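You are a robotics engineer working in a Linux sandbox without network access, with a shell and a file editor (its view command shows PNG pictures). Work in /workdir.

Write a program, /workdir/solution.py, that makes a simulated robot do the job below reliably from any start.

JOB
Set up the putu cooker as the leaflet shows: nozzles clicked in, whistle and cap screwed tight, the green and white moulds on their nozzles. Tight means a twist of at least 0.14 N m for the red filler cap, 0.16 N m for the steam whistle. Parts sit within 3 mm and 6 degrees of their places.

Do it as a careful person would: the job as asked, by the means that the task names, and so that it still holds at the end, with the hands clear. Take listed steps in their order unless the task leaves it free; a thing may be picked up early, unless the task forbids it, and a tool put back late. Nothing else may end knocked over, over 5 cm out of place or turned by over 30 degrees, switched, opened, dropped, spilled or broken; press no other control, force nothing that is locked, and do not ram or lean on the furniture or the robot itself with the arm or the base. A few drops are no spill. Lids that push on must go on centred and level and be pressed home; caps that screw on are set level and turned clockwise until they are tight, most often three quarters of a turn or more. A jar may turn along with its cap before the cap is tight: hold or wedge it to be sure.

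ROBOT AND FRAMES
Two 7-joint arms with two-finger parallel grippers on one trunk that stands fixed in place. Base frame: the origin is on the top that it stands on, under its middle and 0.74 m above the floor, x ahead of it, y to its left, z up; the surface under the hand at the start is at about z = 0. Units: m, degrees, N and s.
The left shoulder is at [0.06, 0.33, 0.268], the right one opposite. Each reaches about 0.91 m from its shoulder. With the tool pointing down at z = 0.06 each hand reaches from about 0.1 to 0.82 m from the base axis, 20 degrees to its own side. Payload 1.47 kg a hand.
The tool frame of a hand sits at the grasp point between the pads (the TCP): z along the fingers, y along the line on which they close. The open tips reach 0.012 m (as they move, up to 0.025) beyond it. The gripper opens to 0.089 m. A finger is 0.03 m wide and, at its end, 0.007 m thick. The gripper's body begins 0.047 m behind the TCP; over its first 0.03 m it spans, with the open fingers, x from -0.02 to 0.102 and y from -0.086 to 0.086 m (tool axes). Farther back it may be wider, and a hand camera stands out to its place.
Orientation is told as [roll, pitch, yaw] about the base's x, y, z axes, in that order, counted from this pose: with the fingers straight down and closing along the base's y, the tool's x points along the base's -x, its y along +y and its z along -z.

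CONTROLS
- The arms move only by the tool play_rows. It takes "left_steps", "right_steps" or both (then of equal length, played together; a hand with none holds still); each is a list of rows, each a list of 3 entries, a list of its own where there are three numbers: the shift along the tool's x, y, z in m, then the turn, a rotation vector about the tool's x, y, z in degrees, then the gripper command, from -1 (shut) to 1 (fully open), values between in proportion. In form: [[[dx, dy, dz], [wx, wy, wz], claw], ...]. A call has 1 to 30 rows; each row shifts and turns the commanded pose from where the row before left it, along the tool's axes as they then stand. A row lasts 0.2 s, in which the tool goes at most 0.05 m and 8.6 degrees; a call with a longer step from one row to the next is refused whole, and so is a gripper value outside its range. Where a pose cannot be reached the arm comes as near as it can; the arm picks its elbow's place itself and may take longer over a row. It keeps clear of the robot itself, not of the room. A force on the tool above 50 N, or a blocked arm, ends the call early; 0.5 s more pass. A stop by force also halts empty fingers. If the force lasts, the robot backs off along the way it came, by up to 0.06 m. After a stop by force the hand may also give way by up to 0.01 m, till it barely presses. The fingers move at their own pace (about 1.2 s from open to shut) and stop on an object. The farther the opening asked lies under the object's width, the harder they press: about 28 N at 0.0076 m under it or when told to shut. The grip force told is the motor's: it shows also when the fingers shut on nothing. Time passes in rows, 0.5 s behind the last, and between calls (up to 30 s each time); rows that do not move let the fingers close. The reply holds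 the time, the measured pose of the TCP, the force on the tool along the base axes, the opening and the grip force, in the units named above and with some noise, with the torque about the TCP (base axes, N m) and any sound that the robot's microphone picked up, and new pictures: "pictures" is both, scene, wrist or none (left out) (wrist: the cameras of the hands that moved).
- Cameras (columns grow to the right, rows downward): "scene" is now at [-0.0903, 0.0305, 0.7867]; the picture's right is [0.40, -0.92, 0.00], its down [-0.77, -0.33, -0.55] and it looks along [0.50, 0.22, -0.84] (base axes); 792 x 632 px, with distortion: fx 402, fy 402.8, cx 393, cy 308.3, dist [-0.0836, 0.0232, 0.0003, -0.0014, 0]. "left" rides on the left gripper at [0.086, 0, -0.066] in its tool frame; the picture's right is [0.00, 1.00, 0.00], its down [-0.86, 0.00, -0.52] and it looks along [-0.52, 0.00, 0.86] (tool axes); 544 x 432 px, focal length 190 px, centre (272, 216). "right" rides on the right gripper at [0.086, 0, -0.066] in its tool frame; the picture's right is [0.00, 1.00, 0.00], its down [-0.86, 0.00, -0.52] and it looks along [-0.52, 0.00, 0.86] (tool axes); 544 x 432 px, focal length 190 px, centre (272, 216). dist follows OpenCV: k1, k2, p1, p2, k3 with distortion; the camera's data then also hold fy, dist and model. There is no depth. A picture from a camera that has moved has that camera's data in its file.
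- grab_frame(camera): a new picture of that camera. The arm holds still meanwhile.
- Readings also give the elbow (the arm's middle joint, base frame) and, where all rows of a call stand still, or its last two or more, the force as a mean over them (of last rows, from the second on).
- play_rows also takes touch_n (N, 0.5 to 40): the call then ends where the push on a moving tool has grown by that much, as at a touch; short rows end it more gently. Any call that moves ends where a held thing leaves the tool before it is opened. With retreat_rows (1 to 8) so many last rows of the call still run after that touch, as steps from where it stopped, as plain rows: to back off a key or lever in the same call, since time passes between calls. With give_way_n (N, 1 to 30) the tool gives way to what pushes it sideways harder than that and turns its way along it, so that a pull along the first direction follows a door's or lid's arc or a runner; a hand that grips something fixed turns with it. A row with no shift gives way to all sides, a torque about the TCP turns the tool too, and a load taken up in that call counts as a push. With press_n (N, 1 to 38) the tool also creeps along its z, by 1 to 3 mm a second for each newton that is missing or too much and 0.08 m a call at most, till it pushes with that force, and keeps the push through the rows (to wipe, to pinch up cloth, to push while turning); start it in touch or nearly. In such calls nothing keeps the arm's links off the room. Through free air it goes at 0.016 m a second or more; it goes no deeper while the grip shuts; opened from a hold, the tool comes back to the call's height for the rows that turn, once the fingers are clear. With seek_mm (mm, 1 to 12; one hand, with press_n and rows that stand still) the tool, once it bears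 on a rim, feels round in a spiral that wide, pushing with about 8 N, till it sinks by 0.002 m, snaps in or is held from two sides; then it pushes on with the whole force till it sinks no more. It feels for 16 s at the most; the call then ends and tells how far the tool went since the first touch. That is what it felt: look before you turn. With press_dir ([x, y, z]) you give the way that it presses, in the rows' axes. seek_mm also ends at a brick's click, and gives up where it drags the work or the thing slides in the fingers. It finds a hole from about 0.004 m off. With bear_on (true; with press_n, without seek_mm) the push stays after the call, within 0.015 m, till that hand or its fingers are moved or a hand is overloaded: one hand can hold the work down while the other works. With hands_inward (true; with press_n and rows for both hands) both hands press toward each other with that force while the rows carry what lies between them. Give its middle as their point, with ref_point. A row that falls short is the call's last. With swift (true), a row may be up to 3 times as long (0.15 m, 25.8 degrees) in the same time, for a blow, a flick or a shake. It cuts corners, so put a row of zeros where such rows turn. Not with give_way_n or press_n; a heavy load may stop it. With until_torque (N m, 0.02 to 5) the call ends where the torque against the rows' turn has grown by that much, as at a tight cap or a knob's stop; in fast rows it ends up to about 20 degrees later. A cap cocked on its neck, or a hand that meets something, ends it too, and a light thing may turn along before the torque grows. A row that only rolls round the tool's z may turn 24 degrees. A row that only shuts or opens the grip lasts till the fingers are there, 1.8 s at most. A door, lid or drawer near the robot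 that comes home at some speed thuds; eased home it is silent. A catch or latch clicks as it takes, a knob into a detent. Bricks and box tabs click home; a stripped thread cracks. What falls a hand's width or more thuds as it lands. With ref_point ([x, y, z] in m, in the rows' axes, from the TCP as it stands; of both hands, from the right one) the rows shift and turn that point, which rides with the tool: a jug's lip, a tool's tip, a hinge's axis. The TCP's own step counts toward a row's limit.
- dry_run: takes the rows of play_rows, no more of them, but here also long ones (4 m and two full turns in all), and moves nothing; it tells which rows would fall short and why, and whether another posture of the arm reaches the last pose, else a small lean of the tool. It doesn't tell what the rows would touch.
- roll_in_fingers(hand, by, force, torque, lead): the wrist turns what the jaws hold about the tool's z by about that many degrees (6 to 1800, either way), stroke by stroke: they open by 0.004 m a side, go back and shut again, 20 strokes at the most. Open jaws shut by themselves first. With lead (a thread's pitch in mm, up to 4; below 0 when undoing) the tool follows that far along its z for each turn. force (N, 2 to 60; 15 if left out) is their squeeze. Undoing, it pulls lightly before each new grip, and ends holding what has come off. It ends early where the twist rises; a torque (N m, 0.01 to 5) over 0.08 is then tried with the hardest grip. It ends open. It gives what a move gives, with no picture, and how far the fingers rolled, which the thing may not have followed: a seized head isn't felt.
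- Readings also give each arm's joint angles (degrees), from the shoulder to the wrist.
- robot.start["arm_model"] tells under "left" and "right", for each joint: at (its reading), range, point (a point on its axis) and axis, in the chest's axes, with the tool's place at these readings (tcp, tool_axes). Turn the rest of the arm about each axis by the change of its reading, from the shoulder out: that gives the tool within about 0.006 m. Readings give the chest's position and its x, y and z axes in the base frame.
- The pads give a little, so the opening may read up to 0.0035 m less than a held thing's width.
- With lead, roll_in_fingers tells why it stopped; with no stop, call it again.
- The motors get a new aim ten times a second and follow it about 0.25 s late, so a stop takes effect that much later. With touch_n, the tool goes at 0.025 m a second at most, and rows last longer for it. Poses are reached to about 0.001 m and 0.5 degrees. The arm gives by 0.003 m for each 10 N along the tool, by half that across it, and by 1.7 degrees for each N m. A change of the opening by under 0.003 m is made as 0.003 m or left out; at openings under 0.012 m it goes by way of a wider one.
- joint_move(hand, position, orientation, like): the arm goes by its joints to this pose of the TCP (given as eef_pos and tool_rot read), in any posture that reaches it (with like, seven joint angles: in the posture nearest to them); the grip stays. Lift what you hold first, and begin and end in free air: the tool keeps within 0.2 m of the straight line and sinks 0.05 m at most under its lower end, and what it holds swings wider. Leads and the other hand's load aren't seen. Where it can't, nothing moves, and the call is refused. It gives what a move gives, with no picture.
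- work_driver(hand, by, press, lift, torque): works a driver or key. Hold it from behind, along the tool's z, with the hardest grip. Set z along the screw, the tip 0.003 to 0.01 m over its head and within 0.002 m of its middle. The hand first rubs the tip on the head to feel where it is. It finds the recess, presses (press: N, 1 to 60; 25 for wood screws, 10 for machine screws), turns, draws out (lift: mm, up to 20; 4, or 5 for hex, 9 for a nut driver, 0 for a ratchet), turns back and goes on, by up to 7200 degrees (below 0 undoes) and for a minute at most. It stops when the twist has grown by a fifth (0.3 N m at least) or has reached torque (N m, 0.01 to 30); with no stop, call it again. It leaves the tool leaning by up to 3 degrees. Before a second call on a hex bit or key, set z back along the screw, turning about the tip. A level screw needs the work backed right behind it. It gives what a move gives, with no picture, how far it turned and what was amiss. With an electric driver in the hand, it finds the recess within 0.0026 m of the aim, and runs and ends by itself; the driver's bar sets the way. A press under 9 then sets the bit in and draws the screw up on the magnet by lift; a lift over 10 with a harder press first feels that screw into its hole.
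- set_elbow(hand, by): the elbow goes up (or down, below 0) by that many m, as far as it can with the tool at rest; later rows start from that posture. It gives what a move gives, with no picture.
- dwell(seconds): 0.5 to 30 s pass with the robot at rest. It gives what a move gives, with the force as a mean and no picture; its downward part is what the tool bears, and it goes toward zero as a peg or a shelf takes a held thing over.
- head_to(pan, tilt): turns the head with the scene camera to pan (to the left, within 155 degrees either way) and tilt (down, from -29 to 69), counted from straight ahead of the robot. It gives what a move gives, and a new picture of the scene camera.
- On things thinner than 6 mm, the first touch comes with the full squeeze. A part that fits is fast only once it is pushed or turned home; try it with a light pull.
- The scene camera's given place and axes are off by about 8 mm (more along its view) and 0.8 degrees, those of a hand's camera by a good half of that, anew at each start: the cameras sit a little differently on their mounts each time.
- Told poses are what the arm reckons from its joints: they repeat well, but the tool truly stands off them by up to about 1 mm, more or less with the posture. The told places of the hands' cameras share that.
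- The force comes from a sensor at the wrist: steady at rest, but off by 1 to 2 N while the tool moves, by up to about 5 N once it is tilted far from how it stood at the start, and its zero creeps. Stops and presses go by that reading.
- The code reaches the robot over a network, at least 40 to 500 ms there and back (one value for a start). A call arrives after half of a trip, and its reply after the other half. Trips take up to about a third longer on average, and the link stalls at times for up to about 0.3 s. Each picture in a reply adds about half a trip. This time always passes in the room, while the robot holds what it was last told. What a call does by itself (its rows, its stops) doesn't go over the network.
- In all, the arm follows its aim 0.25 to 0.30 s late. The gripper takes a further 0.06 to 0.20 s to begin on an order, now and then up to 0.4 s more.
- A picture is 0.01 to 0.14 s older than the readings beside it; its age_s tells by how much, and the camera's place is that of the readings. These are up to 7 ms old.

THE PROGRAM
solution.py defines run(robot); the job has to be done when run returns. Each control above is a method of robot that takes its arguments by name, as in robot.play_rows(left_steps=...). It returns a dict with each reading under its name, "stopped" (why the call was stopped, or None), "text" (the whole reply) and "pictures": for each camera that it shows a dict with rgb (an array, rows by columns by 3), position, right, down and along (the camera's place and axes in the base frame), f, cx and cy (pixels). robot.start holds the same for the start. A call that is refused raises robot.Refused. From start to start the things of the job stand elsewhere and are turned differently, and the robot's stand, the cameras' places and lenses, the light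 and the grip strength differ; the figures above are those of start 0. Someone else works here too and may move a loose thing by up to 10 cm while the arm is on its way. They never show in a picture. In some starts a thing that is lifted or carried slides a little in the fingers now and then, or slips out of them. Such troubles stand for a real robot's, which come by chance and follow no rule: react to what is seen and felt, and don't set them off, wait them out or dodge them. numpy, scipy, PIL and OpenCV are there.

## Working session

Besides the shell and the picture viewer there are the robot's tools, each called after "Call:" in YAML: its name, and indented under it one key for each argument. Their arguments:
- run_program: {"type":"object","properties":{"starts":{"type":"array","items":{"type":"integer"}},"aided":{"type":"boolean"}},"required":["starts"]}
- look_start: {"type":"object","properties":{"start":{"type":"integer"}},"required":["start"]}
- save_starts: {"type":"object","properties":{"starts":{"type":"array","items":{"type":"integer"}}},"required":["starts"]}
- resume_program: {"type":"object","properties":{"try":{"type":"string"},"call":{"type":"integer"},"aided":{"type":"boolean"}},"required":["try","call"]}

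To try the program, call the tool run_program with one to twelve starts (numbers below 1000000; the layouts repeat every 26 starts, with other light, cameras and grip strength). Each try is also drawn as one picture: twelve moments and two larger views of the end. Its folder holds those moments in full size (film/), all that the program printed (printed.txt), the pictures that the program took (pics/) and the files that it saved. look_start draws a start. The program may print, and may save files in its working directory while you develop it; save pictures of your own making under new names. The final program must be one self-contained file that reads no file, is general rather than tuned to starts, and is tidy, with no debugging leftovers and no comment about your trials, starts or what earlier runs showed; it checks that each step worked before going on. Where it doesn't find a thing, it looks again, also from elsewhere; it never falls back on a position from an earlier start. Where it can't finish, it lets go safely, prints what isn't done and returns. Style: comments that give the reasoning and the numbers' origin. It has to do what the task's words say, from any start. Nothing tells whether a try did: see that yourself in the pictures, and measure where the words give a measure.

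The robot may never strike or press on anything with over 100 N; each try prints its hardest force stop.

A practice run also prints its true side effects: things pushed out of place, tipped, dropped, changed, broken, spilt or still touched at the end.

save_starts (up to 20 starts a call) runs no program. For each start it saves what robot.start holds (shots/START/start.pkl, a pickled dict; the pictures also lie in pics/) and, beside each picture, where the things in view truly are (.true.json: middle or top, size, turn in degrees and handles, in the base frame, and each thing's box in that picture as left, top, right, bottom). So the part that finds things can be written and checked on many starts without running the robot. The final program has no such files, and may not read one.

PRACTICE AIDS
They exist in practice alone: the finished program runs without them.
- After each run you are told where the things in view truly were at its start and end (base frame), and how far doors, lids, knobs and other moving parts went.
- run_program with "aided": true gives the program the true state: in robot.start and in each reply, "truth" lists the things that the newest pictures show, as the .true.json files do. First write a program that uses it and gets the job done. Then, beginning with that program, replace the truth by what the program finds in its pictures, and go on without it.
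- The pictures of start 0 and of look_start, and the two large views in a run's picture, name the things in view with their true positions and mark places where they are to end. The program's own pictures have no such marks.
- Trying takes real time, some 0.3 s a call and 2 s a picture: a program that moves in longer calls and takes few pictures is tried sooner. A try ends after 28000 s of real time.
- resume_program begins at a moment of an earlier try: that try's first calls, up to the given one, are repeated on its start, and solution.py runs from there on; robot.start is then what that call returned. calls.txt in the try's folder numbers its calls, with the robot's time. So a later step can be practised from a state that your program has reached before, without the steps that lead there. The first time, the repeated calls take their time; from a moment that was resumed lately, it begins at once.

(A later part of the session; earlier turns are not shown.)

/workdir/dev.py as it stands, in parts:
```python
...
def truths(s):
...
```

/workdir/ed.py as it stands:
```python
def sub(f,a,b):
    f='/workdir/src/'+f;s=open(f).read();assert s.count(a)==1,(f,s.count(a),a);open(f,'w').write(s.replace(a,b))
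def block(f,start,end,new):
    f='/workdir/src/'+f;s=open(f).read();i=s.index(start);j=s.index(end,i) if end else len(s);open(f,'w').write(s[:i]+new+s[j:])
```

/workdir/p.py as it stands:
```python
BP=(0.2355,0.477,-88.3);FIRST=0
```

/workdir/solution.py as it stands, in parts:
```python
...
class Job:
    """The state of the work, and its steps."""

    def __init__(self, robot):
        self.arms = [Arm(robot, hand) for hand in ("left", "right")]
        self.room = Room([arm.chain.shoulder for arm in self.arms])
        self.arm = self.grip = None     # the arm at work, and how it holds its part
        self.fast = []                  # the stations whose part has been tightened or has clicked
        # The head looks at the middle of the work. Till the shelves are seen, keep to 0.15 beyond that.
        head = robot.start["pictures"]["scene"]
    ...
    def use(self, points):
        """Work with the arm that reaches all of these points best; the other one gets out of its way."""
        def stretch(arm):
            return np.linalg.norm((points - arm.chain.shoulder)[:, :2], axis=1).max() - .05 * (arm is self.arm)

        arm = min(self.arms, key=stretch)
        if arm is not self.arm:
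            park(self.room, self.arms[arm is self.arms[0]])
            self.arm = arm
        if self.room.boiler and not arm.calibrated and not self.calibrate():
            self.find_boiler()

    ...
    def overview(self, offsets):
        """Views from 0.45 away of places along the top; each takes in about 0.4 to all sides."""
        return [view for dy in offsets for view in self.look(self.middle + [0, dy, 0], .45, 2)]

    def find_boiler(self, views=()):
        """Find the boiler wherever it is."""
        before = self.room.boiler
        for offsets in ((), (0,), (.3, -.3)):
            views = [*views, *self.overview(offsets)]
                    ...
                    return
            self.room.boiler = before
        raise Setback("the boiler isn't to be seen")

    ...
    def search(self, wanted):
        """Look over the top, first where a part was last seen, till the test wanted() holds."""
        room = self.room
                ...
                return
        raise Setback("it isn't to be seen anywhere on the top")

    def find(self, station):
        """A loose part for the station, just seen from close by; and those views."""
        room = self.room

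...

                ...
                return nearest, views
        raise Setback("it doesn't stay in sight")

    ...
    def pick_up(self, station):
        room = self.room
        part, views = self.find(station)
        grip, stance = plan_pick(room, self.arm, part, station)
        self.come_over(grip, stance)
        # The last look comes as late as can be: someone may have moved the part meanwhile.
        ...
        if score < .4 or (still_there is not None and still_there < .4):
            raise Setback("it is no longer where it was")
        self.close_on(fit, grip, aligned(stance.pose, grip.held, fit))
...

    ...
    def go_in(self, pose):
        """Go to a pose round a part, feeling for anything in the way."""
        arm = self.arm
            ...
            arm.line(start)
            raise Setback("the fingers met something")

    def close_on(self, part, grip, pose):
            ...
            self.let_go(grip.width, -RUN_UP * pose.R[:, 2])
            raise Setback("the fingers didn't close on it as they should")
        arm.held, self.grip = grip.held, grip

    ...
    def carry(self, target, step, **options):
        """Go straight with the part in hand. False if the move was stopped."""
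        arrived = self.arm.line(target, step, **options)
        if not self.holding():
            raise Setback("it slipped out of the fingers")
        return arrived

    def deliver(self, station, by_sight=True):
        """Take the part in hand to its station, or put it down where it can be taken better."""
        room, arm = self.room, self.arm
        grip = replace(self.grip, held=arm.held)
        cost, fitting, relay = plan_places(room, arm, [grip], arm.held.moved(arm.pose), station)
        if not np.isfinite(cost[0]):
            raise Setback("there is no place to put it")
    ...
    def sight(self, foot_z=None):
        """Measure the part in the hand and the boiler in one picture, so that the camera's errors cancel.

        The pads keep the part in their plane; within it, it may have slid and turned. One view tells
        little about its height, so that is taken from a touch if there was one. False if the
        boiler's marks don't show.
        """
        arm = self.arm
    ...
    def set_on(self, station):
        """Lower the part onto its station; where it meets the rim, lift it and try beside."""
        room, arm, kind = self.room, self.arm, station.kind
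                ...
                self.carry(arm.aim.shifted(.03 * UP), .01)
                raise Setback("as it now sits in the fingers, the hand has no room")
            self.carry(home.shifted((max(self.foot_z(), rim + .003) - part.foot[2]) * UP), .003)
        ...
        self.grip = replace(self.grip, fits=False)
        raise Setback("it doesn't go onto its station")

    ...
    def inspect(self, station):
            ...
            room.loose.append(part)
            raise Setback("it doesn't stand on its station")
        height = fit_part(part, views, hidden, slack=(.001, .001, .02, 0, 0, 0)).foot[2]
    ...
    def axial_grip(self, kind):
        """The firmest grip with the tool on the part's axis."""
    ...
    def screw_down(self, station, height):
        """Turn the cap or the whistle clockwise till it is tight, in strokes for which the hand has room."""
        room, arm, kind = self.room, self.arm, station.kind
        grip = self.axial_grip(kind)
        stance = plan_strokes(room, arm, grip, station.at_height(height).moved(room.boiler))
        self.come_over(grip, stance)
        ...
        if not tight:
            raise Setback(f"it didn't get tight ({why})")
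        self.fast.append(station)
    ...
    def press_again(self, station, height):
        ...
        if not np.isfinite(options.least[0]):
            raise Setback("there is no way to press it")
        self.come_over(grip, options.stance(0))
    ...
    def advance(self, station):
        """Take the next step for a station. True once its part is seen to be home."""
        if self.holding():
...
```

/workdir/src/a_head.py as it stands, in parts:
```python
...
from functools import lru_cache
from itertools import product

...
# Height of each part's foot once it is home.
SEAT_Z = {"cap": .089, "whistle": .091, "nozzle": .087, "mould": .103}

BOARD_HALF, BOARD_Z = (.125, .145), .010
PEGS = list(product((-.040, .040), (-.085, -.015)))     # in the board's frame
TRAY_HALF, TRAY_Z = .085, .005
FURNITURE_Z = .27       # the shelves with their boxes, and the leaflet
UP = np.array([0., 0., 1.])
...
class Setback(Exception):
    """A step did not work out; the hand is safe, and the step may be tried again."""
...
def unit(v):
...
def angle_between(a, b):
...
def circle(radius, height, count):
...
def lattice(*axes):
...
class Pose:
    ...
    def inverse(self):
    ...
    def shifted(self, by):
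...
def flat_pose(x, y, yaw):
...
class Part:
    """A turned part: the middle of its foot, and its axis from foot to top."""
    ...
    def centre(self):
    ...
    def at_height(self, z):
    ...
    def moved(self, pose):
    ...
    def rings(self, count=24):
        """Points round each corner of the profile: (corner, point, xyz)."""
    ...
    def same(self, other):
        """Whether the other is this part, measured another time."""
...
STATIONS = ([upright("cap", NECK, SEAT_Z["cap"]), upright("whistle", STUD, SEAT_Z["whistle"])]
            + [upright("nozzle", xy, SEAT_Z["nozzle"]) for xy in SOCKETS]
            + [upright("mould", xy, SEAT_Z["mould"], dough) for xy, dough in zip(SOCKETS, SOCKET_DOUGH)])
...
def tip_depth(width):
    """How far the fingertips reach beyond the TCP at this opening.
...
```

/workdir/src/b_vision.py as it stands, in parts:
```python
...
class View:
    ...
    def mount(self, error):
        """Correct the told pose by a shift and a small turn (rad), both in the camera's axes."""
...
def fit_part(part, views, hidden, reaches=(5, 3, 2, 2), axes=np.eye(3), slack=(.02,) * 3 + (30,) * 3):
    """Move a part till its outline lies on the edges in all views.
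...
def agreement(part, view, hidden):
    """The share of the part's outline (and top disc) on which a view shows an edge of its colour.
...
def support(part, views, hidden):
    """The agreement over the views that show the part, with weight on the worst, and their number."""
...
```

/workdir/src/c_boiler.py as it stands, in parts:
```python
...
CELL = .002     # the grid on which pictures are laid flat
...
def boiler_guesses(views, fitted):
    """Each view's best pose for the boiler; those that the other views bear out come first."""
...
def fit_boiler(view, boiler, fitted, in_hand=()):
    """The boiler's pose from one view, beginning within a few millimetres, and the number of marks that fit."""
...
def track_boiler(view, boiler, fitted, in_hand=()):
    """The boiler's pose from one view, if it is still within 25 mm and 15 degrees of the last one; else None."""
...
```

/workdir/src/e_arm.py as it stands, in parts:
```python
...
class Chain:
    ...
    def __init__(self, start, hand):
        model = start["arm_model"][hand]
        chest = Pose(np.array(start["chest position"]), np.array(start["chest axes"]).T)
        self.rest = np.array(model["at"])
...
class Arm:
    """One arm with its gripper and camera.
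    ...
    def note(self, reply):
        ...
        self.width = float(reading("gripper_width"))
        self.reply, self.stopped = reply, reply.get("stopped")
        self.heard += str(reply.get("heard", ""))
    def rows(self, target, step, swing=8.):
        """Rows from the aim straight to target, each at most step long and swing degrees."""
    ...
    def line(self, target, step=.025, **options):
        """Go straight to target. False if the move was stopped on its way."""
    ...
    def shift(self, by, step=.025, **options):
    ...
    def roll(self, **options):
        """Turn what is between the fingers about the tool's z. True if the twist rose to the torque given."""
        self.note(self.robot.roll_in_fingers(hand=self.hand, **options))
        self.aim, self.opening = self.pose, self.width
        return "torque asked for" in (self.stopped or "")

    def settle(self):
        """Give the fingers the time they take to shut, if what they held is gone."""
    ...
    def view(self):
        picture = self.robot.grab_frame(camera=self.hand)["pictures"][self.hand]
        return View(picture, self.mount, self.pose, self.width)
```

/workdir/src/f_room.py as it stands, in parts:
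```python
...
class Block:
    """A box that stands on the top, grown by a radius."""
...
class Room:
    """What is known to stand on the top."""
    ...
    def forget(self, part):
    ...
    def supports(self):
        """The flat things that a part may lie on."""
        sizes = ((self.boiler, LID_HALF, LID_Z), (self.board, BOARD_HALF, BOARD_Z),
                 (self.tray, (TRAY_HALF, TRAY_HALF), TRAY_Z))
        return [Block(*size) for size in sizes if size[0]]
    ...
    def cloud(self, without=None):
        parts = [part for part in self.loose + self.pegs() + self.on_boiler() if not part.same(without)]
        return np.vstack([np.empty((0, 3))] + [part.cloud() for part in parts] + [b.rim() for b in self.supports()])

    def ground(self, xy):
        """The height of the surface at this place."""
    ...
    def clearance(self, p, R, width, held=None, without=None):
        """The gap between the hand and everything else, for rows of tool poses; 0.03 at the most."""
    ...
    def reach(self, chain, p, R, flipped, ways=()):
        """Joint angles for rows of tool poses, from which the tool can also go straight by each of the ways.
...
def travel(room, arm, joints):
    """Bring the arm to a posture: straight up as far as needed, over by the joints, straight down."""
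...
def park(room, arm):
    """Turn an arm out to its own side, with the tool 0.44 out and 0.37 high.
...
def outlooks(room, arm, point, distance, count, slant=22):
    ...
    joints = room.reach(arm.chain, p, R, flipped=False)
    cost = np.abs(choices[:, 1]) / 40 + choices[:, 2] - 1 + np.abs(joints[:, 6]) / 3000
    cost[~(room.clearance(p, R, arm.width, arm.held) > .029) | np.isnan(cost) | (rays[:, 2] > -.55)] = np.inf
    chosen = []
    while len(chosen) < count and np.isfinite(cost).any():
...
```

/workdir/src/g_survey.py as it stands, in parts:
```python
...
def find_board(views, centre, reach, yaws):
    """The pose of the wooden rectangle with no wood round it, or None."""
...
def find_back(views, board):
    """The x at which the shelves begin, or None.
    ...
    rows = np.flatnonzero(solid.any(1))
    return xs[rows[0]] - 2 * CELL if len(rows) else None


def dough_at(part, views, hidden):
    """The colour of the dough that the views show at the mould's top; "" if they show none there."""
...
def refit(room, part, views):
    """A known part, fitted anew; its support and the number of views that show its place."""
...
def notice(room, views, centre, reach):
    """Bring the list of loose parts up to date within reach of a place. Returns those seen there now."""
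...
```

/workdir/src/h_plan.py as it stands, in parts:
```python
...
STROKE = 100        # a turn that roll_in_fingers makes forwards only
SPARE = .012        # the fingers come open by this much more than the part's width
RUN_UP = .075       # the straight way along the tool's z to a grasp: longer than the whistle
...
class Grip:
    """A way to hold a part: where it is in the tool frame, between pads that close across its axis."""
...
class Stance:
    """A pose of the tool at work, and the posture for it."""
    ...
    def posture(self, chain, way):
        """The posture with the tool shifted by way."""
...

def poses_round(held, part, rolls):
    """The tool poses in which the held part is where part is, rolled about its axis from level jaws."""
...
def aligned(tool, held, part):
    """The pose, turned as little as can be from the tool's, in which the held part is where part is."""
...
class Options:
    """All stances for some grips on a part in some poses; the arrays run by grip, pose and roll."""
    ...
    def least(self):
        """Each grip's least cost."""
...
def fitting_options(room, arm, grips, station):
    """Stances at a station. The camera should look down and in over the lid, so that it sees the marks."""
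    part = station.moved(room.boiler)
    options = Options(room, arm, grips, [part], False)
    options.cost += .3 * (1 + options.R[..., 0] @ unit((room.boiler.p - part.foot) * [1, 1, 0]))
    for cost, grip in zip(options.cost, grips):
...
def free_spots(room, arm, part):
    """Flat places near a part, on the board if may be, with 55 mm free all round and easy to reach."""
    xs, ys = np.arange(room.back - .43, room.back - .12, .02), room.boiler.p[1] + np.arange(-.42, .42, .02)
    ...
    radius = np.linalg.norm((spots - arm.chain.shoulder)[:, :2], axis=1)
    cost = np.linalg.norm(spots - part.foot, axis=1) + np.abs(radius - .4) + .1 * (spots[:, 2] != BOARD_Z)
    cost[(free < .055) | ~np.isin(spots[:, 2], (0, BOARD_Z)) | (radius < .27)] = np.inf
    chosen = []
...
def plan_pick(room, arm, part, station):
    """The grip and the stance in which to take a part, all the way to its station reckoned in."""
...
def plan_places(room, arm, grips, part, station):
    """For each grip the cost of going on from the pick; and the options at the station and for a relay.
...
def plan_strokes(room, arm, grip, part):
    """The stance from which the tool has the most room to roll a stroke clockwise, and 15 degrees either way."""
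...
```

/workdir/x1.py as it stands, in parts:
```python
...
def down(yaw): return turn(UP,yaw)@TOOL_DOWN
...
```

Call:
resume_program:
  try: "012_start8"
  call: 327
  aided: true

```text
start 8: the program ran to its end; ended at 803 s after 17 calls; force stops 0; side effects: none; picture: runs/021_start8/film.png
truly, at the start (base frame, m): putu boiler middle [0.239, 0.479, 0.052], turned -88.0 degrees; bamboo mould of green dough middle [0.217, 0.259, 0.042], turned -88.0 degrees; bamboo mould of white dough middle [0.297, 0.262, 0.042], turned -88.0 degrees; bamboo mould of white dough middle [0.3, 0.182, 0.042], turned -88.0 degrees; bamboo mould of green dough middle [0.22, 0.179, 0.042], turned -88.0 degrees; steam nozzle middle [0.342, 0.861, 0.019], turned -147.0 degrees; steam nozzle middle [0.035, 0.743, 0.019], turned -78.0 degrees; steam nozzle middle [0.09, 0.914, 0.019], turned -93.0 degrees; steam nozzle middle [0.178, 0.785, 0.027], turned -142.0 degrees; red filler cap middle [0.128, 0.655, 0.019], turned 106.0 degrees; steam whistle middle [0.231, 0.694, 0.021], turned 7.0 degrees; banana leaf bundle middle [0.505, -0.11, 0.164], turned -91.0 degrees; banana leaf bundle middle [0.505, -0.11, 0.012], turned -89.0 degrees; leaflet middle [0.483, 0.315, 0.133], turned -95.0 degrees; mould tray middle [0.259, 0.22, 0.007], turned -88.0 degrees; nozzle board middle [0.185, 0.775, 0.012], turned -90.0 degrees
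truly, at the end (base frame, m): putu boiler middle [0.236, 0.477, 0.052], turned -88.0 degrees; bamboo mould of green dough middle [0.217, 0.259, 0.042], turned -88.0 degrees; bamboo mould of white dough middle [0.297, 0.262, 0.042], turned -88.0 degrees; bamboo mould of white dough middle [0.3, 0.182, 0.042], turned -88.0 degrees; bamboo mould of green dough middle [0.22, 0.179, 0.042], turned -88.0 degrees; steam nozzle middle [0.342, 0.861, 0.019], turned -147.0 degrees; steam nozzle middle [0.035, 0.743, 0.019], turned -78.0 degrees; steam nozzle middle [0.274, 0.551, 0.106], turned -90.0 degrees; red filler cap middle [0.197, 0.404, 0.094], turned 92.0 degrees; steam whistle middle [0.284, 0.407, 0.121], turned 135.0 degrees; nozzle board middle [0.185, 0.775, 0.012], turned -90.0 degrees; packed snack box middle [0.511, 0.748, 0.174], turned -92.0 degrees; packed snack box middle [0.501, 0.75, 0.229], turned -90.0 degrees; leaflet middle [0.483, 0.315, 0.133], turned -95.0 degrees; mould tray middle [0.259, 0.22, 0.007], turned -88.0 degrees; packed snack box middle [0.51, 0.804, 0.028], turned -92.0 degrees
start [('boiler', [0.236, 0.477, 0.052], [0.0, 0.103], 0), ('nozzle', [0.274, 0.551, 0.106], [0.086, 0.126], 3)]  [0.2737 0.5492 0.1892] [ 0.3 -0.3  0.4]
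0.0264
3 foot 0.0879 [('boiler', [0.236, 0.477, 0.052], [0.0, 0.103], 0), ('nozzle', [0.274, 0.551, 0.106], [0.087, 0.125], 0)]  [0.2734 0.5496 0.128 ] [-0.4 -0.3  0.7]
10 foot 0.0879 [('boiler', [0.236, 0.477, 0.052], [0.0, 0.103], 0), ('nozzle', [0.274, 0.551, 0.106], [0.087, 0.125], 0)]  [0.2736 0.5499 0.128 ] [-0.2 -0.3  0.7]
20 foot 0.0872 [('boiler', [0.236, 0.477, 0.052], [0.0, 0.103], 0), ('nozzle', [0.274, 0.551, 0.106], [0.087, 0.124], 0)]  [0.2731 0.5501 0.1273] [-0.1 -0.4  0.2]
30 foot 0.0874 [('boiler', [0.236, 0.477, 0.052], [0.0, 0.103], 0), ('nozzle', [0.274, 0.551, 0.106], [0.087, 0.124], 0)]  [0.2735 0.5509 0.1275] [-0.5 -0.9  3.4]
39 foot 0.0874 [('boiler', [0.236, 0.477, 0.052], [0.0, 0.103], 0), ('nozzle', [0.274, 0.551, 0.106], [0.087, 0.124], 0)]  [0.2731 0.5513 0.1275] [-1.2 -1.6  4.7]
end [('boiler', [0.236, 0.477, 0.052], [0.0, 0.103], 0), ('nozzle', [0.274, 0.551, 0.106], [0.087, 0.124], 0)]  [0.2735 0.55   0.1571] [-0.3  0.1  0.2]
```

```bash
cd /workdir
python3 - <<'EOF'
from dev import *
for s in (0,1,5):
    for t in truths(s):
        if t['name'] in('mould tray','leaflet','nozzle board') or 'bamboo' in t['name'] and s==0: print(s,{k:v for k,v in t.items() if k!='box'})
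EOF
```

```text
0 {'name': 'bamboo mould of green dough', 'centre': [0.38, -0.069, 0.042], 'size': [0.036, 0.036, 0.074], 'yaw': -86.0, 'tilt': 0, 'foot_top_z': [0.005, 0.079]}
0 {'name': 'bamboo mould of white dough', 'centre': [0.46, -0.064, 0.042], 'size': [0.036, 0.036, 0.074], 'yaw': -86.0, 'tilt': 0, 'foot_top_z': [0.005, 0.079]}
0 {'name': 'bamboo mould of white dough', 'centre': [0.465, -0.143, 0.042], 'size': [0.036, 0.036, 0.074], 'yaw': -86.0, 'tilt': 0, 'foot_top_z': [0.005, 0.079]}
0 {'name': 'bamboo mould of green dough', 'centre': [0.386, -0.149, 0.042], 'size': [0.036, 0.036, 0.074], 'yaw': -86.0, 'tilt': 0, 'foot_top_z': [0.005, 0.079]}
0 {'name': 'nozzle board', 'centre': [0.329, 0.47, 0.012], 'size': [0.25, 0.29, 0.024], 'yaw': -95.0, 'tilt': 0, 'foot_top_z': [0.0, 0.024]}
0 {'name': 'mould tray', 'centre': [0.423, -0.106, 0.007], 'size': [0.17, 0.17, 0.014], 'yaw': -86.0, 'tilt': 0, 'foot_top_z': [0.0, 0.014]}
1 {'name': 'nozzle board', 'centre': [0.348, 0.326, 0.012], 'size': [0.25, 0.29, 0.024], 'yaw': -95.0, 'tilt': 0, 'foot_top_z': [0.0, 0.024]}
5 {'name': 'nozzle board', 'centre': [0.324, 0.321, 0.012], 'size': [0.25, 0.29, 0.024], 'yaw': -93.0, 'tilt': 0, 'foot_top_z': [0.0, 0.024]}
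```

```bash
cd /workdir && python3 - <<'EOF'
from ed import *
sub('a_head.py','SEAT_Z = {"cap": .089, "whistle": .091, "nozzle": .087, "mould": .103}','''SEAT_Z = {"cap": .0855, "whistle": .0914, "nozzle": .087, "mould": .103}
# The same where it would stand on the rim of its station, and where it rests over or in it,
# not yet turned or pressed home.
RIM_Z = {"cap": .0987, "whistle": .1034, "nozzle": .0998, "mould": .1246}
REST_Z = {"cap": .093, "whistle": .095, "nozzle": .092, "mould": .103}''')
sub('a_head.py','TRAY_HALF, TRAY_Z = .085, .005','TRAY_HALF, TRAY_Z, TRAY_RIM_Z = (.085, .085), .005, .014')
sub('f_room.py','''(self.board, BOARD_HALF, BOARD_Z),
                 (self.tray, (TRAY_HALF, TRAY_HALF), TRAY_Z))''','''(self.board, BOARD_HALF, BOARD_Z), (self.tray, TRAY_HALF, TRAY_Z))''')
sub('f_room.py','''        return np.vstack([np.empty((0, 3))] + [part.cloud() for part in parts] + [b.rim() for b in self.supports()])''',
'''        rims = self.supports() + ([Block(self.tray, TRAY_HALF, TRAY_RIM_Z)] if self.tray else [])
        return np.vstack([np.empty((0, 3))] + [part.cloud() for part in parts] + [block.rim() for block in rims])''')
sub('f_room.py','''np.abs(joints[:, 6]) / 3000
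''','''np.abs(joints[:, 6]) / 3000
    cost += room.doubt * room.dice.random(len(cost)) / 2
''')
sub('g_survey.py','''    return xs[rows[0]] - 2 * CELL if len(rows) else None
''','''    # The erosion takes off two cells, and the shadow under a shelf up to five.
    return xs[rows[0]] - 7 * CELL if len(rows) else None


def find_tray(parts):
    """The tray's pose from the moulds, which stand in it in a square 0.08 wide; None if they don't."""
    feet = np.array([part.foot[:2] for part in parts if part.kind == "mould" and part.tilt < 10]).reshape(-1, 2)
    for a, b in combinations(feet, 2):
        if abs(math.dist(a, b) - .08 * math.sqrt(2)) < .008:
            return flat_pose(*(a + b) / 2, math.degrees(math.atan2(*(b - a)[::-1])) + 45)
    return None
''')
sub('a_head.py','from itertools import product','from itertools import combinations, product')
sub('h_plan.py','''    """Stances at a station. The camera should look down and in over the lid, so that it sees the marks."""
    part = station.moved(room.boiler)
    options = Options(room, arm, grips, [part], False)
    options.cost += .3 * (1 + options.R[..., 0] @ unit((room.boiler.p - part.foot) * [1, 1, 0]))''',
'''    """Stances at a station. The camera should stand over the lid: it sees best what is beneath it."""
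    part = station.at_height(REST_Z[station.kind]).moved(room.boiler)
    options = Options(room, arm, grips, [part], False)
    options.cost += .3 * (1 - options.R[..., 0] @ unit((room.boiler.p - part.foot) * [1, 1, 0]))''')
sub('h_plan.py','''    cost = np.linalg.norm(spots - part.foot, axis=1) + np.abs(radius - .4) + .1 * (spots[:, 2] != BOARD_Z)
''','''    cost = np.linalg.norm(spots - part.foot, axis=1) + np.linalg.norm(spots - room.boiler.p, axis=1)
    cost += np.abs(radius - .4) + .2 * (spots[:, 2] != BOARD_Z)
''')
sub('h_plan.py','"""Flat places near a part, on the board if may be, with 55 mm free all round and easy to reach."""','"""Flat places between a part and the boiler, on the board if may be, easy to reach and with 55 mm free."""')
sub('h_plan.py','''def poses_round(''','''def axial_grip(kind, width, tips):
    """The grip with the tool on the part's axis and the fingertips at this height over its foot."""
    return Grip(Part(kind, np.array([0, 0, tip_depth(width) + tips]), -UP), width, True)


# For turning, the tips stay 3 mm or more above the lid to the end. For pressing, they stand on
# the nozzle's flange, 2 mm clear of its dome on either side.
FASTENING = {"cap": axial_grip("cap", .0368, .0045), "whistle": axial_grip("whistle", .0252, .0025),
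             "nozzle": axial_grip("nozzle", .0268, .0153)}


def poses_round(''')
sub('e_arm.py','''        """Turn what is between the fingers about the tool's z. True if the twist rose to the torque given."""
        self.note(self.robot.roll_in_fingers(hand=self.hand, **options))
        self.aim, self.opening = self.pose, self.width
        return "torque asked for" in (self.stopped or "")
''','''        """Turn what is between the fingers about the tool's z: how far, and whether the twist rose to its limit."""
        reply = self.robot.roll_in_fingers(hand=self.hand, **options)
        self.note(reply)
        self.aim, self.opening = self.pose, self.width
        return reply.get("fingers rolled", 0), "torque asked for" in (self.stopped or "")
''')
sub('e_arm.py','self.reply, self.stopped = reply, reply.get("stopped")','self.stopped = reply.get("stopped")')
EOF
cat > src/i_job.py <<'EOF'


# ---------------------------------------------------------------- the job

LEAD_MM = {"cap": 3., "whistle": 1.4}       # how far each sinks in a turn
TORQUE = .25        # N m: half as much again as the 0.16 that the job asks for
# The push that sets a part on. A nozzle's stem is tight in its socket; the boiler slides at 5 to 10 N sideways.
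PUSH = {"cap": 5, "whistle": 5, "nozzle": 15, "mould": 5}
# Where to try a part that meets the rim: twice by sight, then in rings. The whistle has the least play, 0.7 mm.
PECKS = np.vstack([np.zeros((2, 3)), circle(.0011, 0, 6), circle(.0022, 0, 12)])


class Job:
    """The state of the work, and its steps."""

    def __init__(self, robot):
        self.arms = [Arm(robot, hand) for hand in ("left", "right")]
        self.room = Room([arm.chain.shoulder for arm in self.arms])
        self.arm = None                 # the arm at work
        self.grip = self.taken = None   # how it holds its part, and the stance in which it took it
        self.lost = None                # a part that has left the fingers, as it was last held
        self.fast = []                  # the stations whose part has been tightened or pressed home
        # The head looks at the middle of the work. Till the shelves are seen, keep to 0.15 beyond that.
        head = robot.start["pictures"]["scene"]
        eye, along = np.array(head["position"]), np.array(head["along"])
        self.middle = self.last_seen = eye - along * eye[2] / along[2]
        self.room.back = self.middle[0] + .15

    def look(self, point, distance, count, slant=22):
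        return look(self.room, self.arm, point, distance, count, slant)

    def use(self, *points):
        """Work with the arm that reaches all of these points best; the other one gets out of its way.

        Up to 0.6 from its shoulder an arm works at ease, and there is no cause to change.
        """
        def stretch(arm):
            return max(.6, *(math.dist(p[:2], arm.chain.shoulder[:2]) for p in points)) - .03 * (arm is self.arm)

        arm = min(self.arms, key=stretch)
        if arm is not self.arm:
            park(self.room, self.arms[arm is self.arms[0]])
            self.arm = arm
        if self.room.boiler and not arm.calibrated:
            self.calibrate()

    # ------------------------------------------------------------ finding things

    def calibrate(self):
        """Calibrate the hand camera on the boiler. False if that can't be seen where it was thought to be."""
        views = self.look(self.room.boiler.p + .1 * UP, .16, 5)
        found = calibrate(views, self.room.boiler, self.room.fitted) if len(views) >= 3 else None
        if found:
            (self.arm.mount, self.room.boiler), self.arm.calibrated = found, True
        return bool(found)

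    def overview(self, offsets):
        """Views from 0.45 away of places along the top; each takes in about 0.4 to all sides."""
        return [view for dy in offsets for view in self.look(self.middle + [0, dy, 0], .45, 2)]

    def find_boiler(self, views=()):
        """Find the boiler wherever it is."""
        before = self.room.boiler
        for offsets in ((), (0,), (.3, -.3)):
            views = [*views, *self.overview(offsets)]
            for self.room.boiler in boiler_guesses(views, self.room.fitted)[:2]:
                if self.calibrate():
                    return
            self.room.boiler = before
        raise Setback("the boiler isn't to be seen")

    def survey(self):
        """Find the boiler, the shelves, the board, the tray and, roughly, the parts."""
        room = self.room
        self.use(self.middle)
        views = self.overview((.22, -.22))
        room.board = find_board(views, self.middle, .45, range(0, 180, 3))
        if room.board:
            room.back = find_back(views, room.board) or room.back
        self.find_boiler(views)
        for view in views:
            view.mount(self.arm.mount)
        notice(room, views, self.middle, np.array([.3, .6]))
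        room.tray = find_tray(room.loose)
        if room.board:
            views = self.look(room.board.p, .28, 4)
            room.board = find_board(views, room.board.p, .02, room.board.yaw + np.arange(-4, 4.1, .5)) or room.board
            notice(room, views, room.board.p, .22)
        return True

    def track(self, views):
        """Bring the boiler's pose up to date from these views, or else seek it. False if it had to be sought."""
        in_hand = [self.arm.held.moved(view.tool) for view in views if self.arm.held]
        poses = list(filter(None, (track_boiler(view, self.room.boiler, self.room.fitted, in_hand[k:k + 1])
                                   for k, view in enumerate(views))))
        if poses:
            turns = [(pose.yaw - poses[0].yaw + 180) % 360 - 180 for pose in poses]
            self.room.boiler = flat_pose(*np.mean([pose.p[:2] for pose in poses], 0), poses[0].yaw + np.mean(turns))
        elif not self.calibrate():
            self.find_boiler()
        return bool(poses)

    def search(self, wanted):
        """Look over the top, first where a part was last seen, till the test wanted() holds."""
        room = self.room
        places = lattice([room.back - .14, room.back - .40], room.boiler.p[1] + np.linspace(-.6, .6, 5), [0])
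        places = sorted(places, key=lambda place: np.linalg.norm(place - self.last_seen))
        for place in [self.last_seen * [1, 1, 0]] + places:
            self.use(place)
            notice(room, self.look(place + room.ground(place) * UP, .28, 4), place, .2)
            if wanted():
                return
        raise Setback("it isn't to be seen anywhere on the top")

    def find(self, station):
        """A loose part for the station, just seen from close by; and those views."""
        room = self.room

        def candidates():
            return [part for part in room.loose if part.kind == station.kind and part.dough in (station.dough, "")]

        def trouble(part):
            """First those that are surely right, stand up, and are near the boiler."""
            return (2 * (part.dough != station.dough) + .4 * (part.tilt > 60) + math.dist(part.foot, room.boiler.p)
                    + room.doubt * room.dice.random() / 2)

        if self.lost:
            # Even if there is another one to go on with, this one may lie in the way.
            count, self.last_seen, self.lost = len(candidates()), self.lost.centre, None
            self.search(lambda: len(candidates()) > count)
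        for _ in range(4):
            if not candidates():
                self.search(candidates)
            part = min(candidates(), key=trouble)
            self.use(part.foot, station.moved(room.boiler).foot)
            self.last_seen = part.centre
            views = self.look(part.centre, .2 if part.kind == "mould" else .16, 3, 30)
            if len(views) < 2:
                room.forget(part)
            seen = [other for other in notice(room, views, part.centre, .13) if other.name == station.name]
            nearest = min(seen, key=lambda other: math.dist(other.centre, part.centre), default=None)
            if nearest and math.dist(nearest.centre, part.centre) < .03:
                return nearest, views
        raise Setback("it doesn't stay in sight")

    # ------------------------------------------------------------ taking and putting down

    def pick_up(self, station):
        room, arm = self.room, self.arm
        part, views = self.find(station)
        arm = self.arm
        grip, stance = plan_pick(room, arm, part, station)
        self.come_over(grip, stance)
        # The last look comes as late as can be: someone may have moved the part meanwhile.
        view = arm.view()
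        fit, score, _ = refit(room, part, views + [view])
        still_there = agreement(fit, view, room.hidden(view, fit.centre, fit.kind, fit))
        if score < .4 or (still_there is not None and still_there < .4):
            raise Setback("it is no longer where it was")
        pose = aligned(stance.pose, grip.held, fit)
        self.go_in(pose)
        arm.grip(0)
        if abs(arm.width - grip.width) > .003:
            self.let_go(grip.width, -RUN_UP * pose.R[:, 2])
            raise Setback("the fingers didn't close on it as they should")
        arm.held, arm.heard, self.grip, self.taken = grip.held, "", grip, Stance(pose, arm.joints)
        room.forget(part)
        self.carry(arm.aim.shifted(.05 * UP), .01)

    def come_over(self, grip, stance, spare=SPARE):
        """Bring the open fingers to where they can go straight in."""
        self.arm.grip(grip.width + spare)
        travel(self.room, self.arm, stance.posture(self.arm.chain, -RUN_UP * stance.pose.R[:, 2]))

    def go_in(self, pose):
        """Go to a pose round a part, feeling for anything in the way."""
        arm = self.arm
        start = pose.shifted(-RUN_UP * pose.R[:, 2])
        # The force reads 1 to 2 N off in motion; a stop from that doesn't come twice.
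        if not (arm.line(start) and (arm.line(pose, .005, touch_n=3) or arm.line(pose, .002, touch_n=4))):
            arm.line(start)
            raise Setback("the fingers met something")

    def let_go(self, width, way=.06 * UP):
        self.arm.grip(width + SPARE)
        self.arm.held = None
        self.arm.shift(way, .015)

    def holding(self):
        """Whether the part is still between the fingers. If they hold it by another place, it has to be put down."""
        arm = self.arm
        if arm.held and abs(arm.width - self.grip.width) > .004:
            arm.settle()
            if arm.width < .002:
                self.lost, arm.held = arm.held.moved(arm.pose), None
            else:
                self.grip = replace(self.grip, width=arm.width, fits=False)
        return bool(arm.held)

    def carry(self, target, step, **options):
        """Go straight with the part in hand. False if the move was stopped."""
        arrived = self.arm.line(target, step, **options)
        if not self.holding():
            raise Setback("it slipped out of the fingers")
        return arrived

    def deliver(self, station, by_sight=True):
        """Take the part in hand to its station, or put it down where it can be taken better."""
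        room, arm = self.room, self.arm
        grip = replace(self.grip, held=arm.held)
        cost, fitting, relay = plan_places(room, arm, [grip], arm.held.moved(arm.pose), station)
        if not np.isfinite(cost[0]):
            return self.put_down(self.taken)
        if cost[0] < fitting.least[0]:
            return self.put_down(relay.stance(0))
        height = RIM_Z[station.kind] + .03 - REST_Z[station.kind]
        travel(room, arm, fitting.stance(0).posture(arm.chain, height * UP))
        if self.sight() or not by_sight:
            return self.set_on(station)
        self.track(self.look(room.boiler.p + .1 * UP, .2, 2))
        return self.deliver(station, by_sight=False)

    def put_down(self, stance):
        arm = self.arm
        travel(self.room, arm, stance.posture(arm.chain, .04 * UP))
        self.carry(stance.pose.shifted(-.008 * UP), .003, touch_n=3)
        part = arm.held.moved(arm.pose)
        self.let_go(self.grip.width)
        self.room.loose.append(part)

    # ------------------------------------------------------------ fitting

    def sight(self, foot_z=None):
        """Measure the part in the hand and the boiler in one picture, so that the camera's errors cancel.

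        The pads keep the part in their plane; within it, it may have slid and turned. One view tells
        little about its height, so that is taken from a touch if there was one. False if the
        boiler's marks don't show where they were.
        """
        arm = self.arm
        view, part = arm.view(), arm.held.moved(arm.pose)
        jaws = unit(arm.pose.R[:, 1] * [1, 1, 0])
        hidden = self.room.hidden(view, part.centre, part.kind)
        slack = (.003, .001, .002 if foot_z is None else 0, 0, 6, 0)
        fit = fit_part(part if foot_z is None else part.at_height(foot_z), [view], [hidden], (6, 4, 2, 2),
                       np.column_stack([np.cross(jaws, UP), jaws, UP]), slack)
        self.in_hand_score = agreement(fit, view, hidden)
        arm.held = fit.moved(arm.pose.inverse())
        return self.confirm_boiler(view, [fit])

    def confirm_boiler(self, view, in_hand=()):
        """Refine the boiler's pose from a view in which the hand hides much of it. False if it isn't borne out."""
        pose, count = fit_boiler(view, self.room.boiler, self.room.fitted, in_hand)
        near = count >= 2 and math.dist(pose.p, self.room.boiler.p) < .003
        if near:
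            self.room.boiler = pose
        return near

    def foot_z(self):
        return self.arm.held.moved(self.arm.pose).foot[2]

    def set_on(self, station):
        """Lower the part onto its station; where it meets the rim, lift it and try beside."""
        room, arm, kind = self.room, self.arm, station.kind
        rim, rest = RIM_Z[kind], REST_Z[kind]
        for count, offset in enumerate(PECKS):
            part = station.at_height(rest).moved(room.boiler)
            home = aligned(arm.aim, arm.held, part).shifted(offset)
            if not self.grip.fits or room.clearance(home.p[None], home.R[None], arm.width, without=part)[0] < 0:
                self.carry(arm.aim.shifted(.03 * UP), .01)
                raise Setback("as it now sits in the fingers, the hand has no room")
            self.carry(home.shifted((max(self.foot_z(), rim + .003) - rest) * UP), .003)
            for force, step in ((3, .004), (PUSH[kind], .001)):
                if self.foot_z() > rest + .001:
                    self.carry(home.shifted(-.006 * UP), step, touch_n=force)
            if self.foot_z() < (rim + rest) / 2:
                room.fitted.append(station.at_height(rest))
                return self.let_go(self.grip.width)
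            if count == 0:
                self.sight(rim if abs(self.foot_z() - rim) < .003 else None)
            self.carry(arm.aim.shifted(.003 * UP), .003)
        self.carry(arm.aim.shifted(.03 * UP), .01)
        self.grip = replace(self.grip, fits=False)
        raise Setback("it doesn't go onto its station")

    def inspect(self, station):
        """The height of the part on a station. If it is not there, or stands askew, it counts as loose again."""
        room = self.room
        believed = next(part for part in room.fitted if part.same(station))
        self.use(station.moved(room.boiler).foot)
        views = self.look(believed.moved(room.boiler).centre, .17, 2, 30)
        if not self.track(views):
            raise Setback("the boiler didn't show where it was")
        part = believed.moved(room.boiler)
        hidden = [room.hidden(view, part.centre, part.kind, part) for view in views]
        fit = fit_part(part, views, hidden, slack=(.002, .002, .02, 0, 0, 0))
        self.inspect_score = support(fit, views, hidden)[0]
        dough = dough_at(fit, views, hidden) if part.kind == "mould" else ""
        room.fitted.remove(believed)
        stands = self.inspect_score > .4 and math.dist(fit.foot[:2], part.foot[:2]) < .004 and dough in (part.dough, "")
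        if not (stands or station in self.fast):
            self.last_seen = part.centre
            room.loose.append(replace(part, dough=dough))
            raise Setback("it doesn't stand on its station")
        room.fitted.append(station.at_height(fit.foot[2]) if stands else believed)
        if not stands:
            self.fast.remove(station)
            raise Setback("it doesn't show on its station")
        return fit.foot[2]

    def screw_down(self, station, height):
        """Turn the cap or the whistle clockwise till it is tight, in strokes for which the hand has room.

        Binding can end a stroke too, so a stop counts only if a new grip can't turn it on.
        """
        room, arm, kind, grip = self.room, self.arm, station.kind, FASTENING[station.kind]
        stance = plan_strokes(room, arm, grip, station.at_height(height).moved(room.boiler))
        self.come_over(grip, stance)
        self.confirm_boiler(arm.view())
        start = aligned(stance.pose, grip.held, station.at_height(height).moved(room.boiler))
        self.go_in(start)
        stops = 0
        # The whistle, with the finer thread, takes a little over three turns.
        for _ in range(5 * 360 // STROKE):
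            rolled, twisted = arm.roll(by=STROKE, force=30, torque=TORQUE, lead=LEAD_MM[kind])
            stops = twisted * (1 + stops * (rolled < 15))
            if stops == 2 or (arm.stopped and not twisted):
                break
            height = max(height - LEAD_MM[kind] / 1000 * rolled / 360, SEAT_Z[kind])
            arm.line(aligned(start, grip.held, station.at_height(height).moved(room.boiler)))
        why = arm.stopped
        self.let_go(grip.width, RUN_UP * UP)
        room.fitted[-1] = station.at_height(height)
        if stops < 2:
            raise Setback(f"it didn't get tight ({why})")
        self.fast.append(station)

    def press_home(self, station, height):
        """Press a nozzle harder and harder till it clicks, with the fingertips flat on its flange.

        That also sets it level; between the pads it would follow any side load and end askew.
        """
        room, arm, grip = self.room, self.arm, FASTENING["nozzle"]
        options = Options(room, arm, [grip], [station.moved(room.boiler)], True)
        if not np.isfinite(options.least[0]):
            raise Setback("there is no way to press it")
        self.come_over(grip, options.stance(0), spare=0)
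        self.confirm_boiler(arm.view())
        home = aligned(options.stance(0).pose, grip.held, station.moved(room.boiler))
        self.go_in(home.shifted((height + .004 - SEAT_Z["nozzle"]) * UP))
        for force in (20, 30, 39):
            arm.line(home.shifted(-.02 * UP), .001, touch_n=force)
            # Until it clicks, it stands 3 mm higher.
            height = grip.held.moved(arm.pose).foot[2]
            if "snap" in arm.heard and height < SEAT_Z["nozzle"] + .002:
                break
        arm.shift(RUN_UP * UP, .015)
        if abs(height - SEAT_Z["nozzle"]) > .002:
            raise Setback("it didn't click home")
        room.fitted[-1] = station
        self.fast.append(station)

    def advance(self, station):
        """Take the next step for a station. True once its part is seen to be home."""
        if self.holding():
            self.deliver(station)
        elif not any(part.same(station) for part in self.room.fitted):
            self.pick_up(station)
        else:
            height = self.inspect(station)
            if height < station.foot[2] + .002 and (station in self.fast or station.kind == "mould"):
                self.room.fitted[-1] = station
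                return True
            self.fast = [other for other in self.fast if other is not station]
            if station.kind in LEAD_MM:
                self.screw_down(station, height)
            elif station.kind == "nozzle":
                self.press_home(station, height)
            else:
                self.room.loose.append(self.room.fitted.pop().moved(self.room.boiler))
        return False

    def lay_aside(self):
        """Put down what is still in the hand where it was taken."""
        if self.holding():
            self.put_down(self.taken)
        return True

    def withdraw(self):
        park(self.room, self.arm or self.arms[0])
        return True

    def persist(self, what, step, patience):
        """Repeat a step till it returns True, a little differently after each setback. False if it never does."""
        self.room.doubt = 0
        for _ in range(patience):
            try:
                if step():
                    return True
            except Setback as setback:
                print(f"{what}: {setback}; trying again")
                self.room.doubt = min(self.room.doubt + .3, 1.5)
        return False

    def install(self, station):
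        """Work at a station till its part is home. That takes four steps if all goes well."""
        if self.persist(station.name, lambda: self.advance(station), 24):
            return True
        self.persist("laying it aside", self.lay_aside, 3)
        return False


def run(robot):
    job, done = Job(robot), []
    if job.persist("looking round", job.survey, 3):
        for station in STATIONS:
            # A mould needs its nozzle.
            if station.kind != "mould" or any((other.foot[:2] == station.foot[:2]).all() for other in done):
                done += [station] * job.install(station)
    job.persist("withdrawing", job.withdraw, 3)
    for station in STATIONS:
        if station not in done:
            print(f"not done: the {station.name} at {station.foot[:2]} from the boiler's middle")
EOF
cat > dbg.py <<'EOF'
# ---- development only
import time as _t, pickle as _pk, traceback as _tb, io as _io
np.set_printoptions(precision=4,suppress=True,linewidth=200)
_NAMES={'cap':'red filler cap','whistle':'steam whistle','nozzle':'steam nozzle','mould':'bamboo'}
_T={'truth':None,'n':0,'pics':0}
class _Spy:
    def __init__(s,r): s._r=r
    def __getattr__(s,k):
        v=getattr(s._r,k)
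        if k in('start','Refused'): return v
        def f(*a,**kw):
            _T['n']+=1
            try: d=v(*a,**kw)
            except s._r.Refused as e: P('   REFUSED',k,e,np.round(kw.get('like',0)),'from',_T['job'].arm.joints.round());raise
            if k=='grab_frame': _T['pics']+=1
            if 'truth' in d and k=='grab_frame': _T['truth']=d['truth']
            if 'time_s' in d: _T['t']=d['time_s']
            if d.get('heard'): P('   heard',d['heard'],k)
            if d.get('stopped') and 'as much as was asked' not in d['stopped'] and 'torque asked' not in d['stopped']: P('   STOPPED',k,d['stopped'])
            return d
        return f
_LOG=open('log.txt','w')
def P(*a): print(f"[{_T['n']} p{_T['pics']} {_T.get('t',0):.0f}s]",*a,file=_LOG,flush=True)
def _err(p):
    T=[t for t in _T['truth'] or [] if _NAMES[p.kind] in t['name']]
    if not T: return ''
    t=min(T,key=lambda t:np.linalg.norm(p.centre-t['centre']));return f"err{((p.centre-t['centre'])*1e3).round(1)} tilt {p.tilt:.1f}/{t['tilt']}"
def _berr(b):
    if b is None: return 'None'
    T=[t for t in _T['truth'] or [] if 'boiler' in t['name']]
    return f"B{b.p[:2]} {b.yaw:.2f}"+(f" err{((b.p-T[0]['centre'])[:2]*1e3).round(1)}" if T else '')
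def _wrap(cls,name,after):
    o=getattr(cls,name)
    def f(s,*a,**k):
        r=o(s,*a,**k);after(s,r,*a,**k);return r
    setattr(cls,name,f)
def _loose(s): return [(p.name,p.centre.round(3).tolist(),round(p.tilt)) for p in s.room.loose]
_wrap(Job,'survey',lambda s,r:P('survey',_berr(s.room.boiler),'back',round(s.room.back,3),'tray',s.room.tray and s.room.tray.p,len(s.room.loose),_loose(s)))
_wrap(Job,'calibrate',lambda s,r:P('calibrate',s.arm.hand,r,s.arm.mount))
_wrap(Job,'find',lambda s,r,st:P('found',r[0].name,r[0].centre,round(r[0].tilt),_err(r[0])))
_wrap(Job,'pick_up',lambda s,r,st:P(' closed',s.arm.hand,'w',s.arm.width,'pitch',round(s.grip.pitch),'cost',round(s.grip.cost,2),'lean',round(angle_between(-s.taken.pose.R[:,2],UP)),s.taken.joints.round()))
def _r(x): return None if x is None else round(float(x),2)
def _sight(s,r,*a):
    h=s.arm.held;g=s.grip.held
    P(' sight',a,r,'score',_r(getattr(s,'in_hand_score',None)),'dfoot',((h.foot-g.foot)*1e3).round(1),'dpitch',round(replace(s.grip,held=h).pitch-s.grip.pitch,1),_err(h.moved(s.arm.pose)),_berr(s.room.boiler))
_wrap(Job,'sight',_sight)
def _line(s,r,t,step=0,**k):
    if k and (s.held or k['touch_n']>10): P('  touch',k['touch_n'],r,'foot',round((s.held or FASTENING['nozzle'].held).moved(s.pose).foot[2],4),s.force)
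_wrap(Arm,'line',_line)
_wrap(Job,'put_down',lambda s,r,st:P(' relayed',s.room.loose[-1].centre,round(s.room.loose[-1].tilt)))
_wrap(Job,'inspect',lambda s,r,st:P(' inspect',st.name,round(r,4),'score',_r(getattr(s,'inspect_score',None)),_err(s.room.fitted[-1].moved(s.room.boiler)),_berr(s.room.boiler)))
_wrap(Job,'search',lambda s,r,w:P(' searched',_loose(s)))
_V=[];_SN=[]
def _pp(p): return None if p is None else (p.kind,p.foot,p.axis,p.dough)
def _po(p): return None if p is None else (p.p,p.R)
def _view(s,r):
    room=_T['job'].room
    _V.append(dict(n=_T['n'],k=_T['pics'],hand=s.hand,pose=_po(s.pose),w=s.width,mount=s.mount,held=_pp(s.held),boiler=_po(room.boiler),board=_po(room.board),back=room.back,
        loose=[_pp(p) for p in room.loose],fitted=[_pp(p) for p in room.fitted],truth=_T['truth'],by=[f.name for f in _tb.extract_stack()[-7:-2] if f.name!='f']))
_wrap(Arm,'view',_view)
_wrap(Job,'__init__',lambda s,r,robot:_T.update(job=s))
_R=[]
def _roll(s,r,**k):
    _R.append(round(r[0]))
    if s.stopped: P(' rolled',sum(_R),_R[-1],s.pose.p,r[1] or s.stopped);_R.clear()
_wrap(Arm,'roll',_roll)
class _PK(_pk.Pickler):
    def persistent_id(s,o):
        if isinstance(o,type) and globals().get(o.__name__) is o: return o.__name__
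        if isinstance(o,_Spy): return 'robot'
        if isinstance(o,Part):
            for i,st in enumerate(STATIONS):
                if o is st: return i
def _dumps(o):
    f=_io.BytesIO();_PK(f).dump(o);return f.getvalue()
def _loads(b,robot):
    class U(_pk.Unpickler):
        def persistent_load(s,k): return STATIONS[k] if isinstance(k,int) else robot if k=='robot' else globals()[k]
    return U(_io.BytesIO(b)).load()
def _guard(name):
    o=getattr(Job,name)
    def g(s,*a):
        if name=='advance': _SN.append((_T['n'],STATIONS.index(a[0]),_dumps(s)))
        try: return o(s,*a)
        except Setback as e: P('SETBACK',*[x.name for x in a],e,'@',[f.name for f in _tb.extract_tb(e.__traceback__) if f.name!='f'][2:]);raise
    setattr(Job,name,g)
for _n in('advance','survey','withdraw','lay_aside'): _guard(_n)
_run=run
def _resumed(robot):
    import base64
    job=_T['job']=_loads(base64.b64decode(SNAP[2]),robot);_T['n']=SNAP[0]
    for st in STATIONS[SNAP[1]:SNAP[1]+SNAP[3]]: print(st.name,job.install(st))
def run(robot):
    t=_t.process_time()
    try:
        (_resumed if 'SNAP' in globals() else _run)(_Spy(robot))
        for v in _V[-1:]:
            if v['truth']: P('final',[(t['name'][-11:],t['tilt'],t['foot_top_z'][0]) for t in v['truth'] if t['name'].startswith(('steam','red f','bamboo'))])
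    finally: _pk.dump(_V,open('views.pkl','wb'));_pk.dump(_SN,open('snaps.pkl','wb'));P('end cpu',round(_t.process_time()-t))
EOF
cat > resume.py <<'EOF'
# python3 resume.py RUN CALL NSTATIONS [extra.py]: build a solution that goes on from the last step boundary <= CALL
import sys,pickle,base64,os
sn=[s for s in pickle.load(open(f'runs/{sys.argv[1]}/snaps.pkl','rb')) if s[0]<=int(sys.argv[2])][-1]
open('p.py','w').write(f'SNAP=({sn[0]},{sn[1]},{base64.b64encode(sn[2])!r},{sys.argv[3]})\n')
os.system('python3 build.py dbg.py p.py '+' '.join(sys.argv[4:]));print('resume at call',sn[0],'station',sn[1])
EOF
python3 - <<'EOF'
from ed import *
sub('i_job.py','''        room, arm = self.room, self.arm
        part, views = self.find(station)
        arm = self.arm
''','''        part, views = self.find(station)
        room, arm = self.room, self.arm
''')
EOF
python3 build.py dbg.py
```

```text
2054 lines
```

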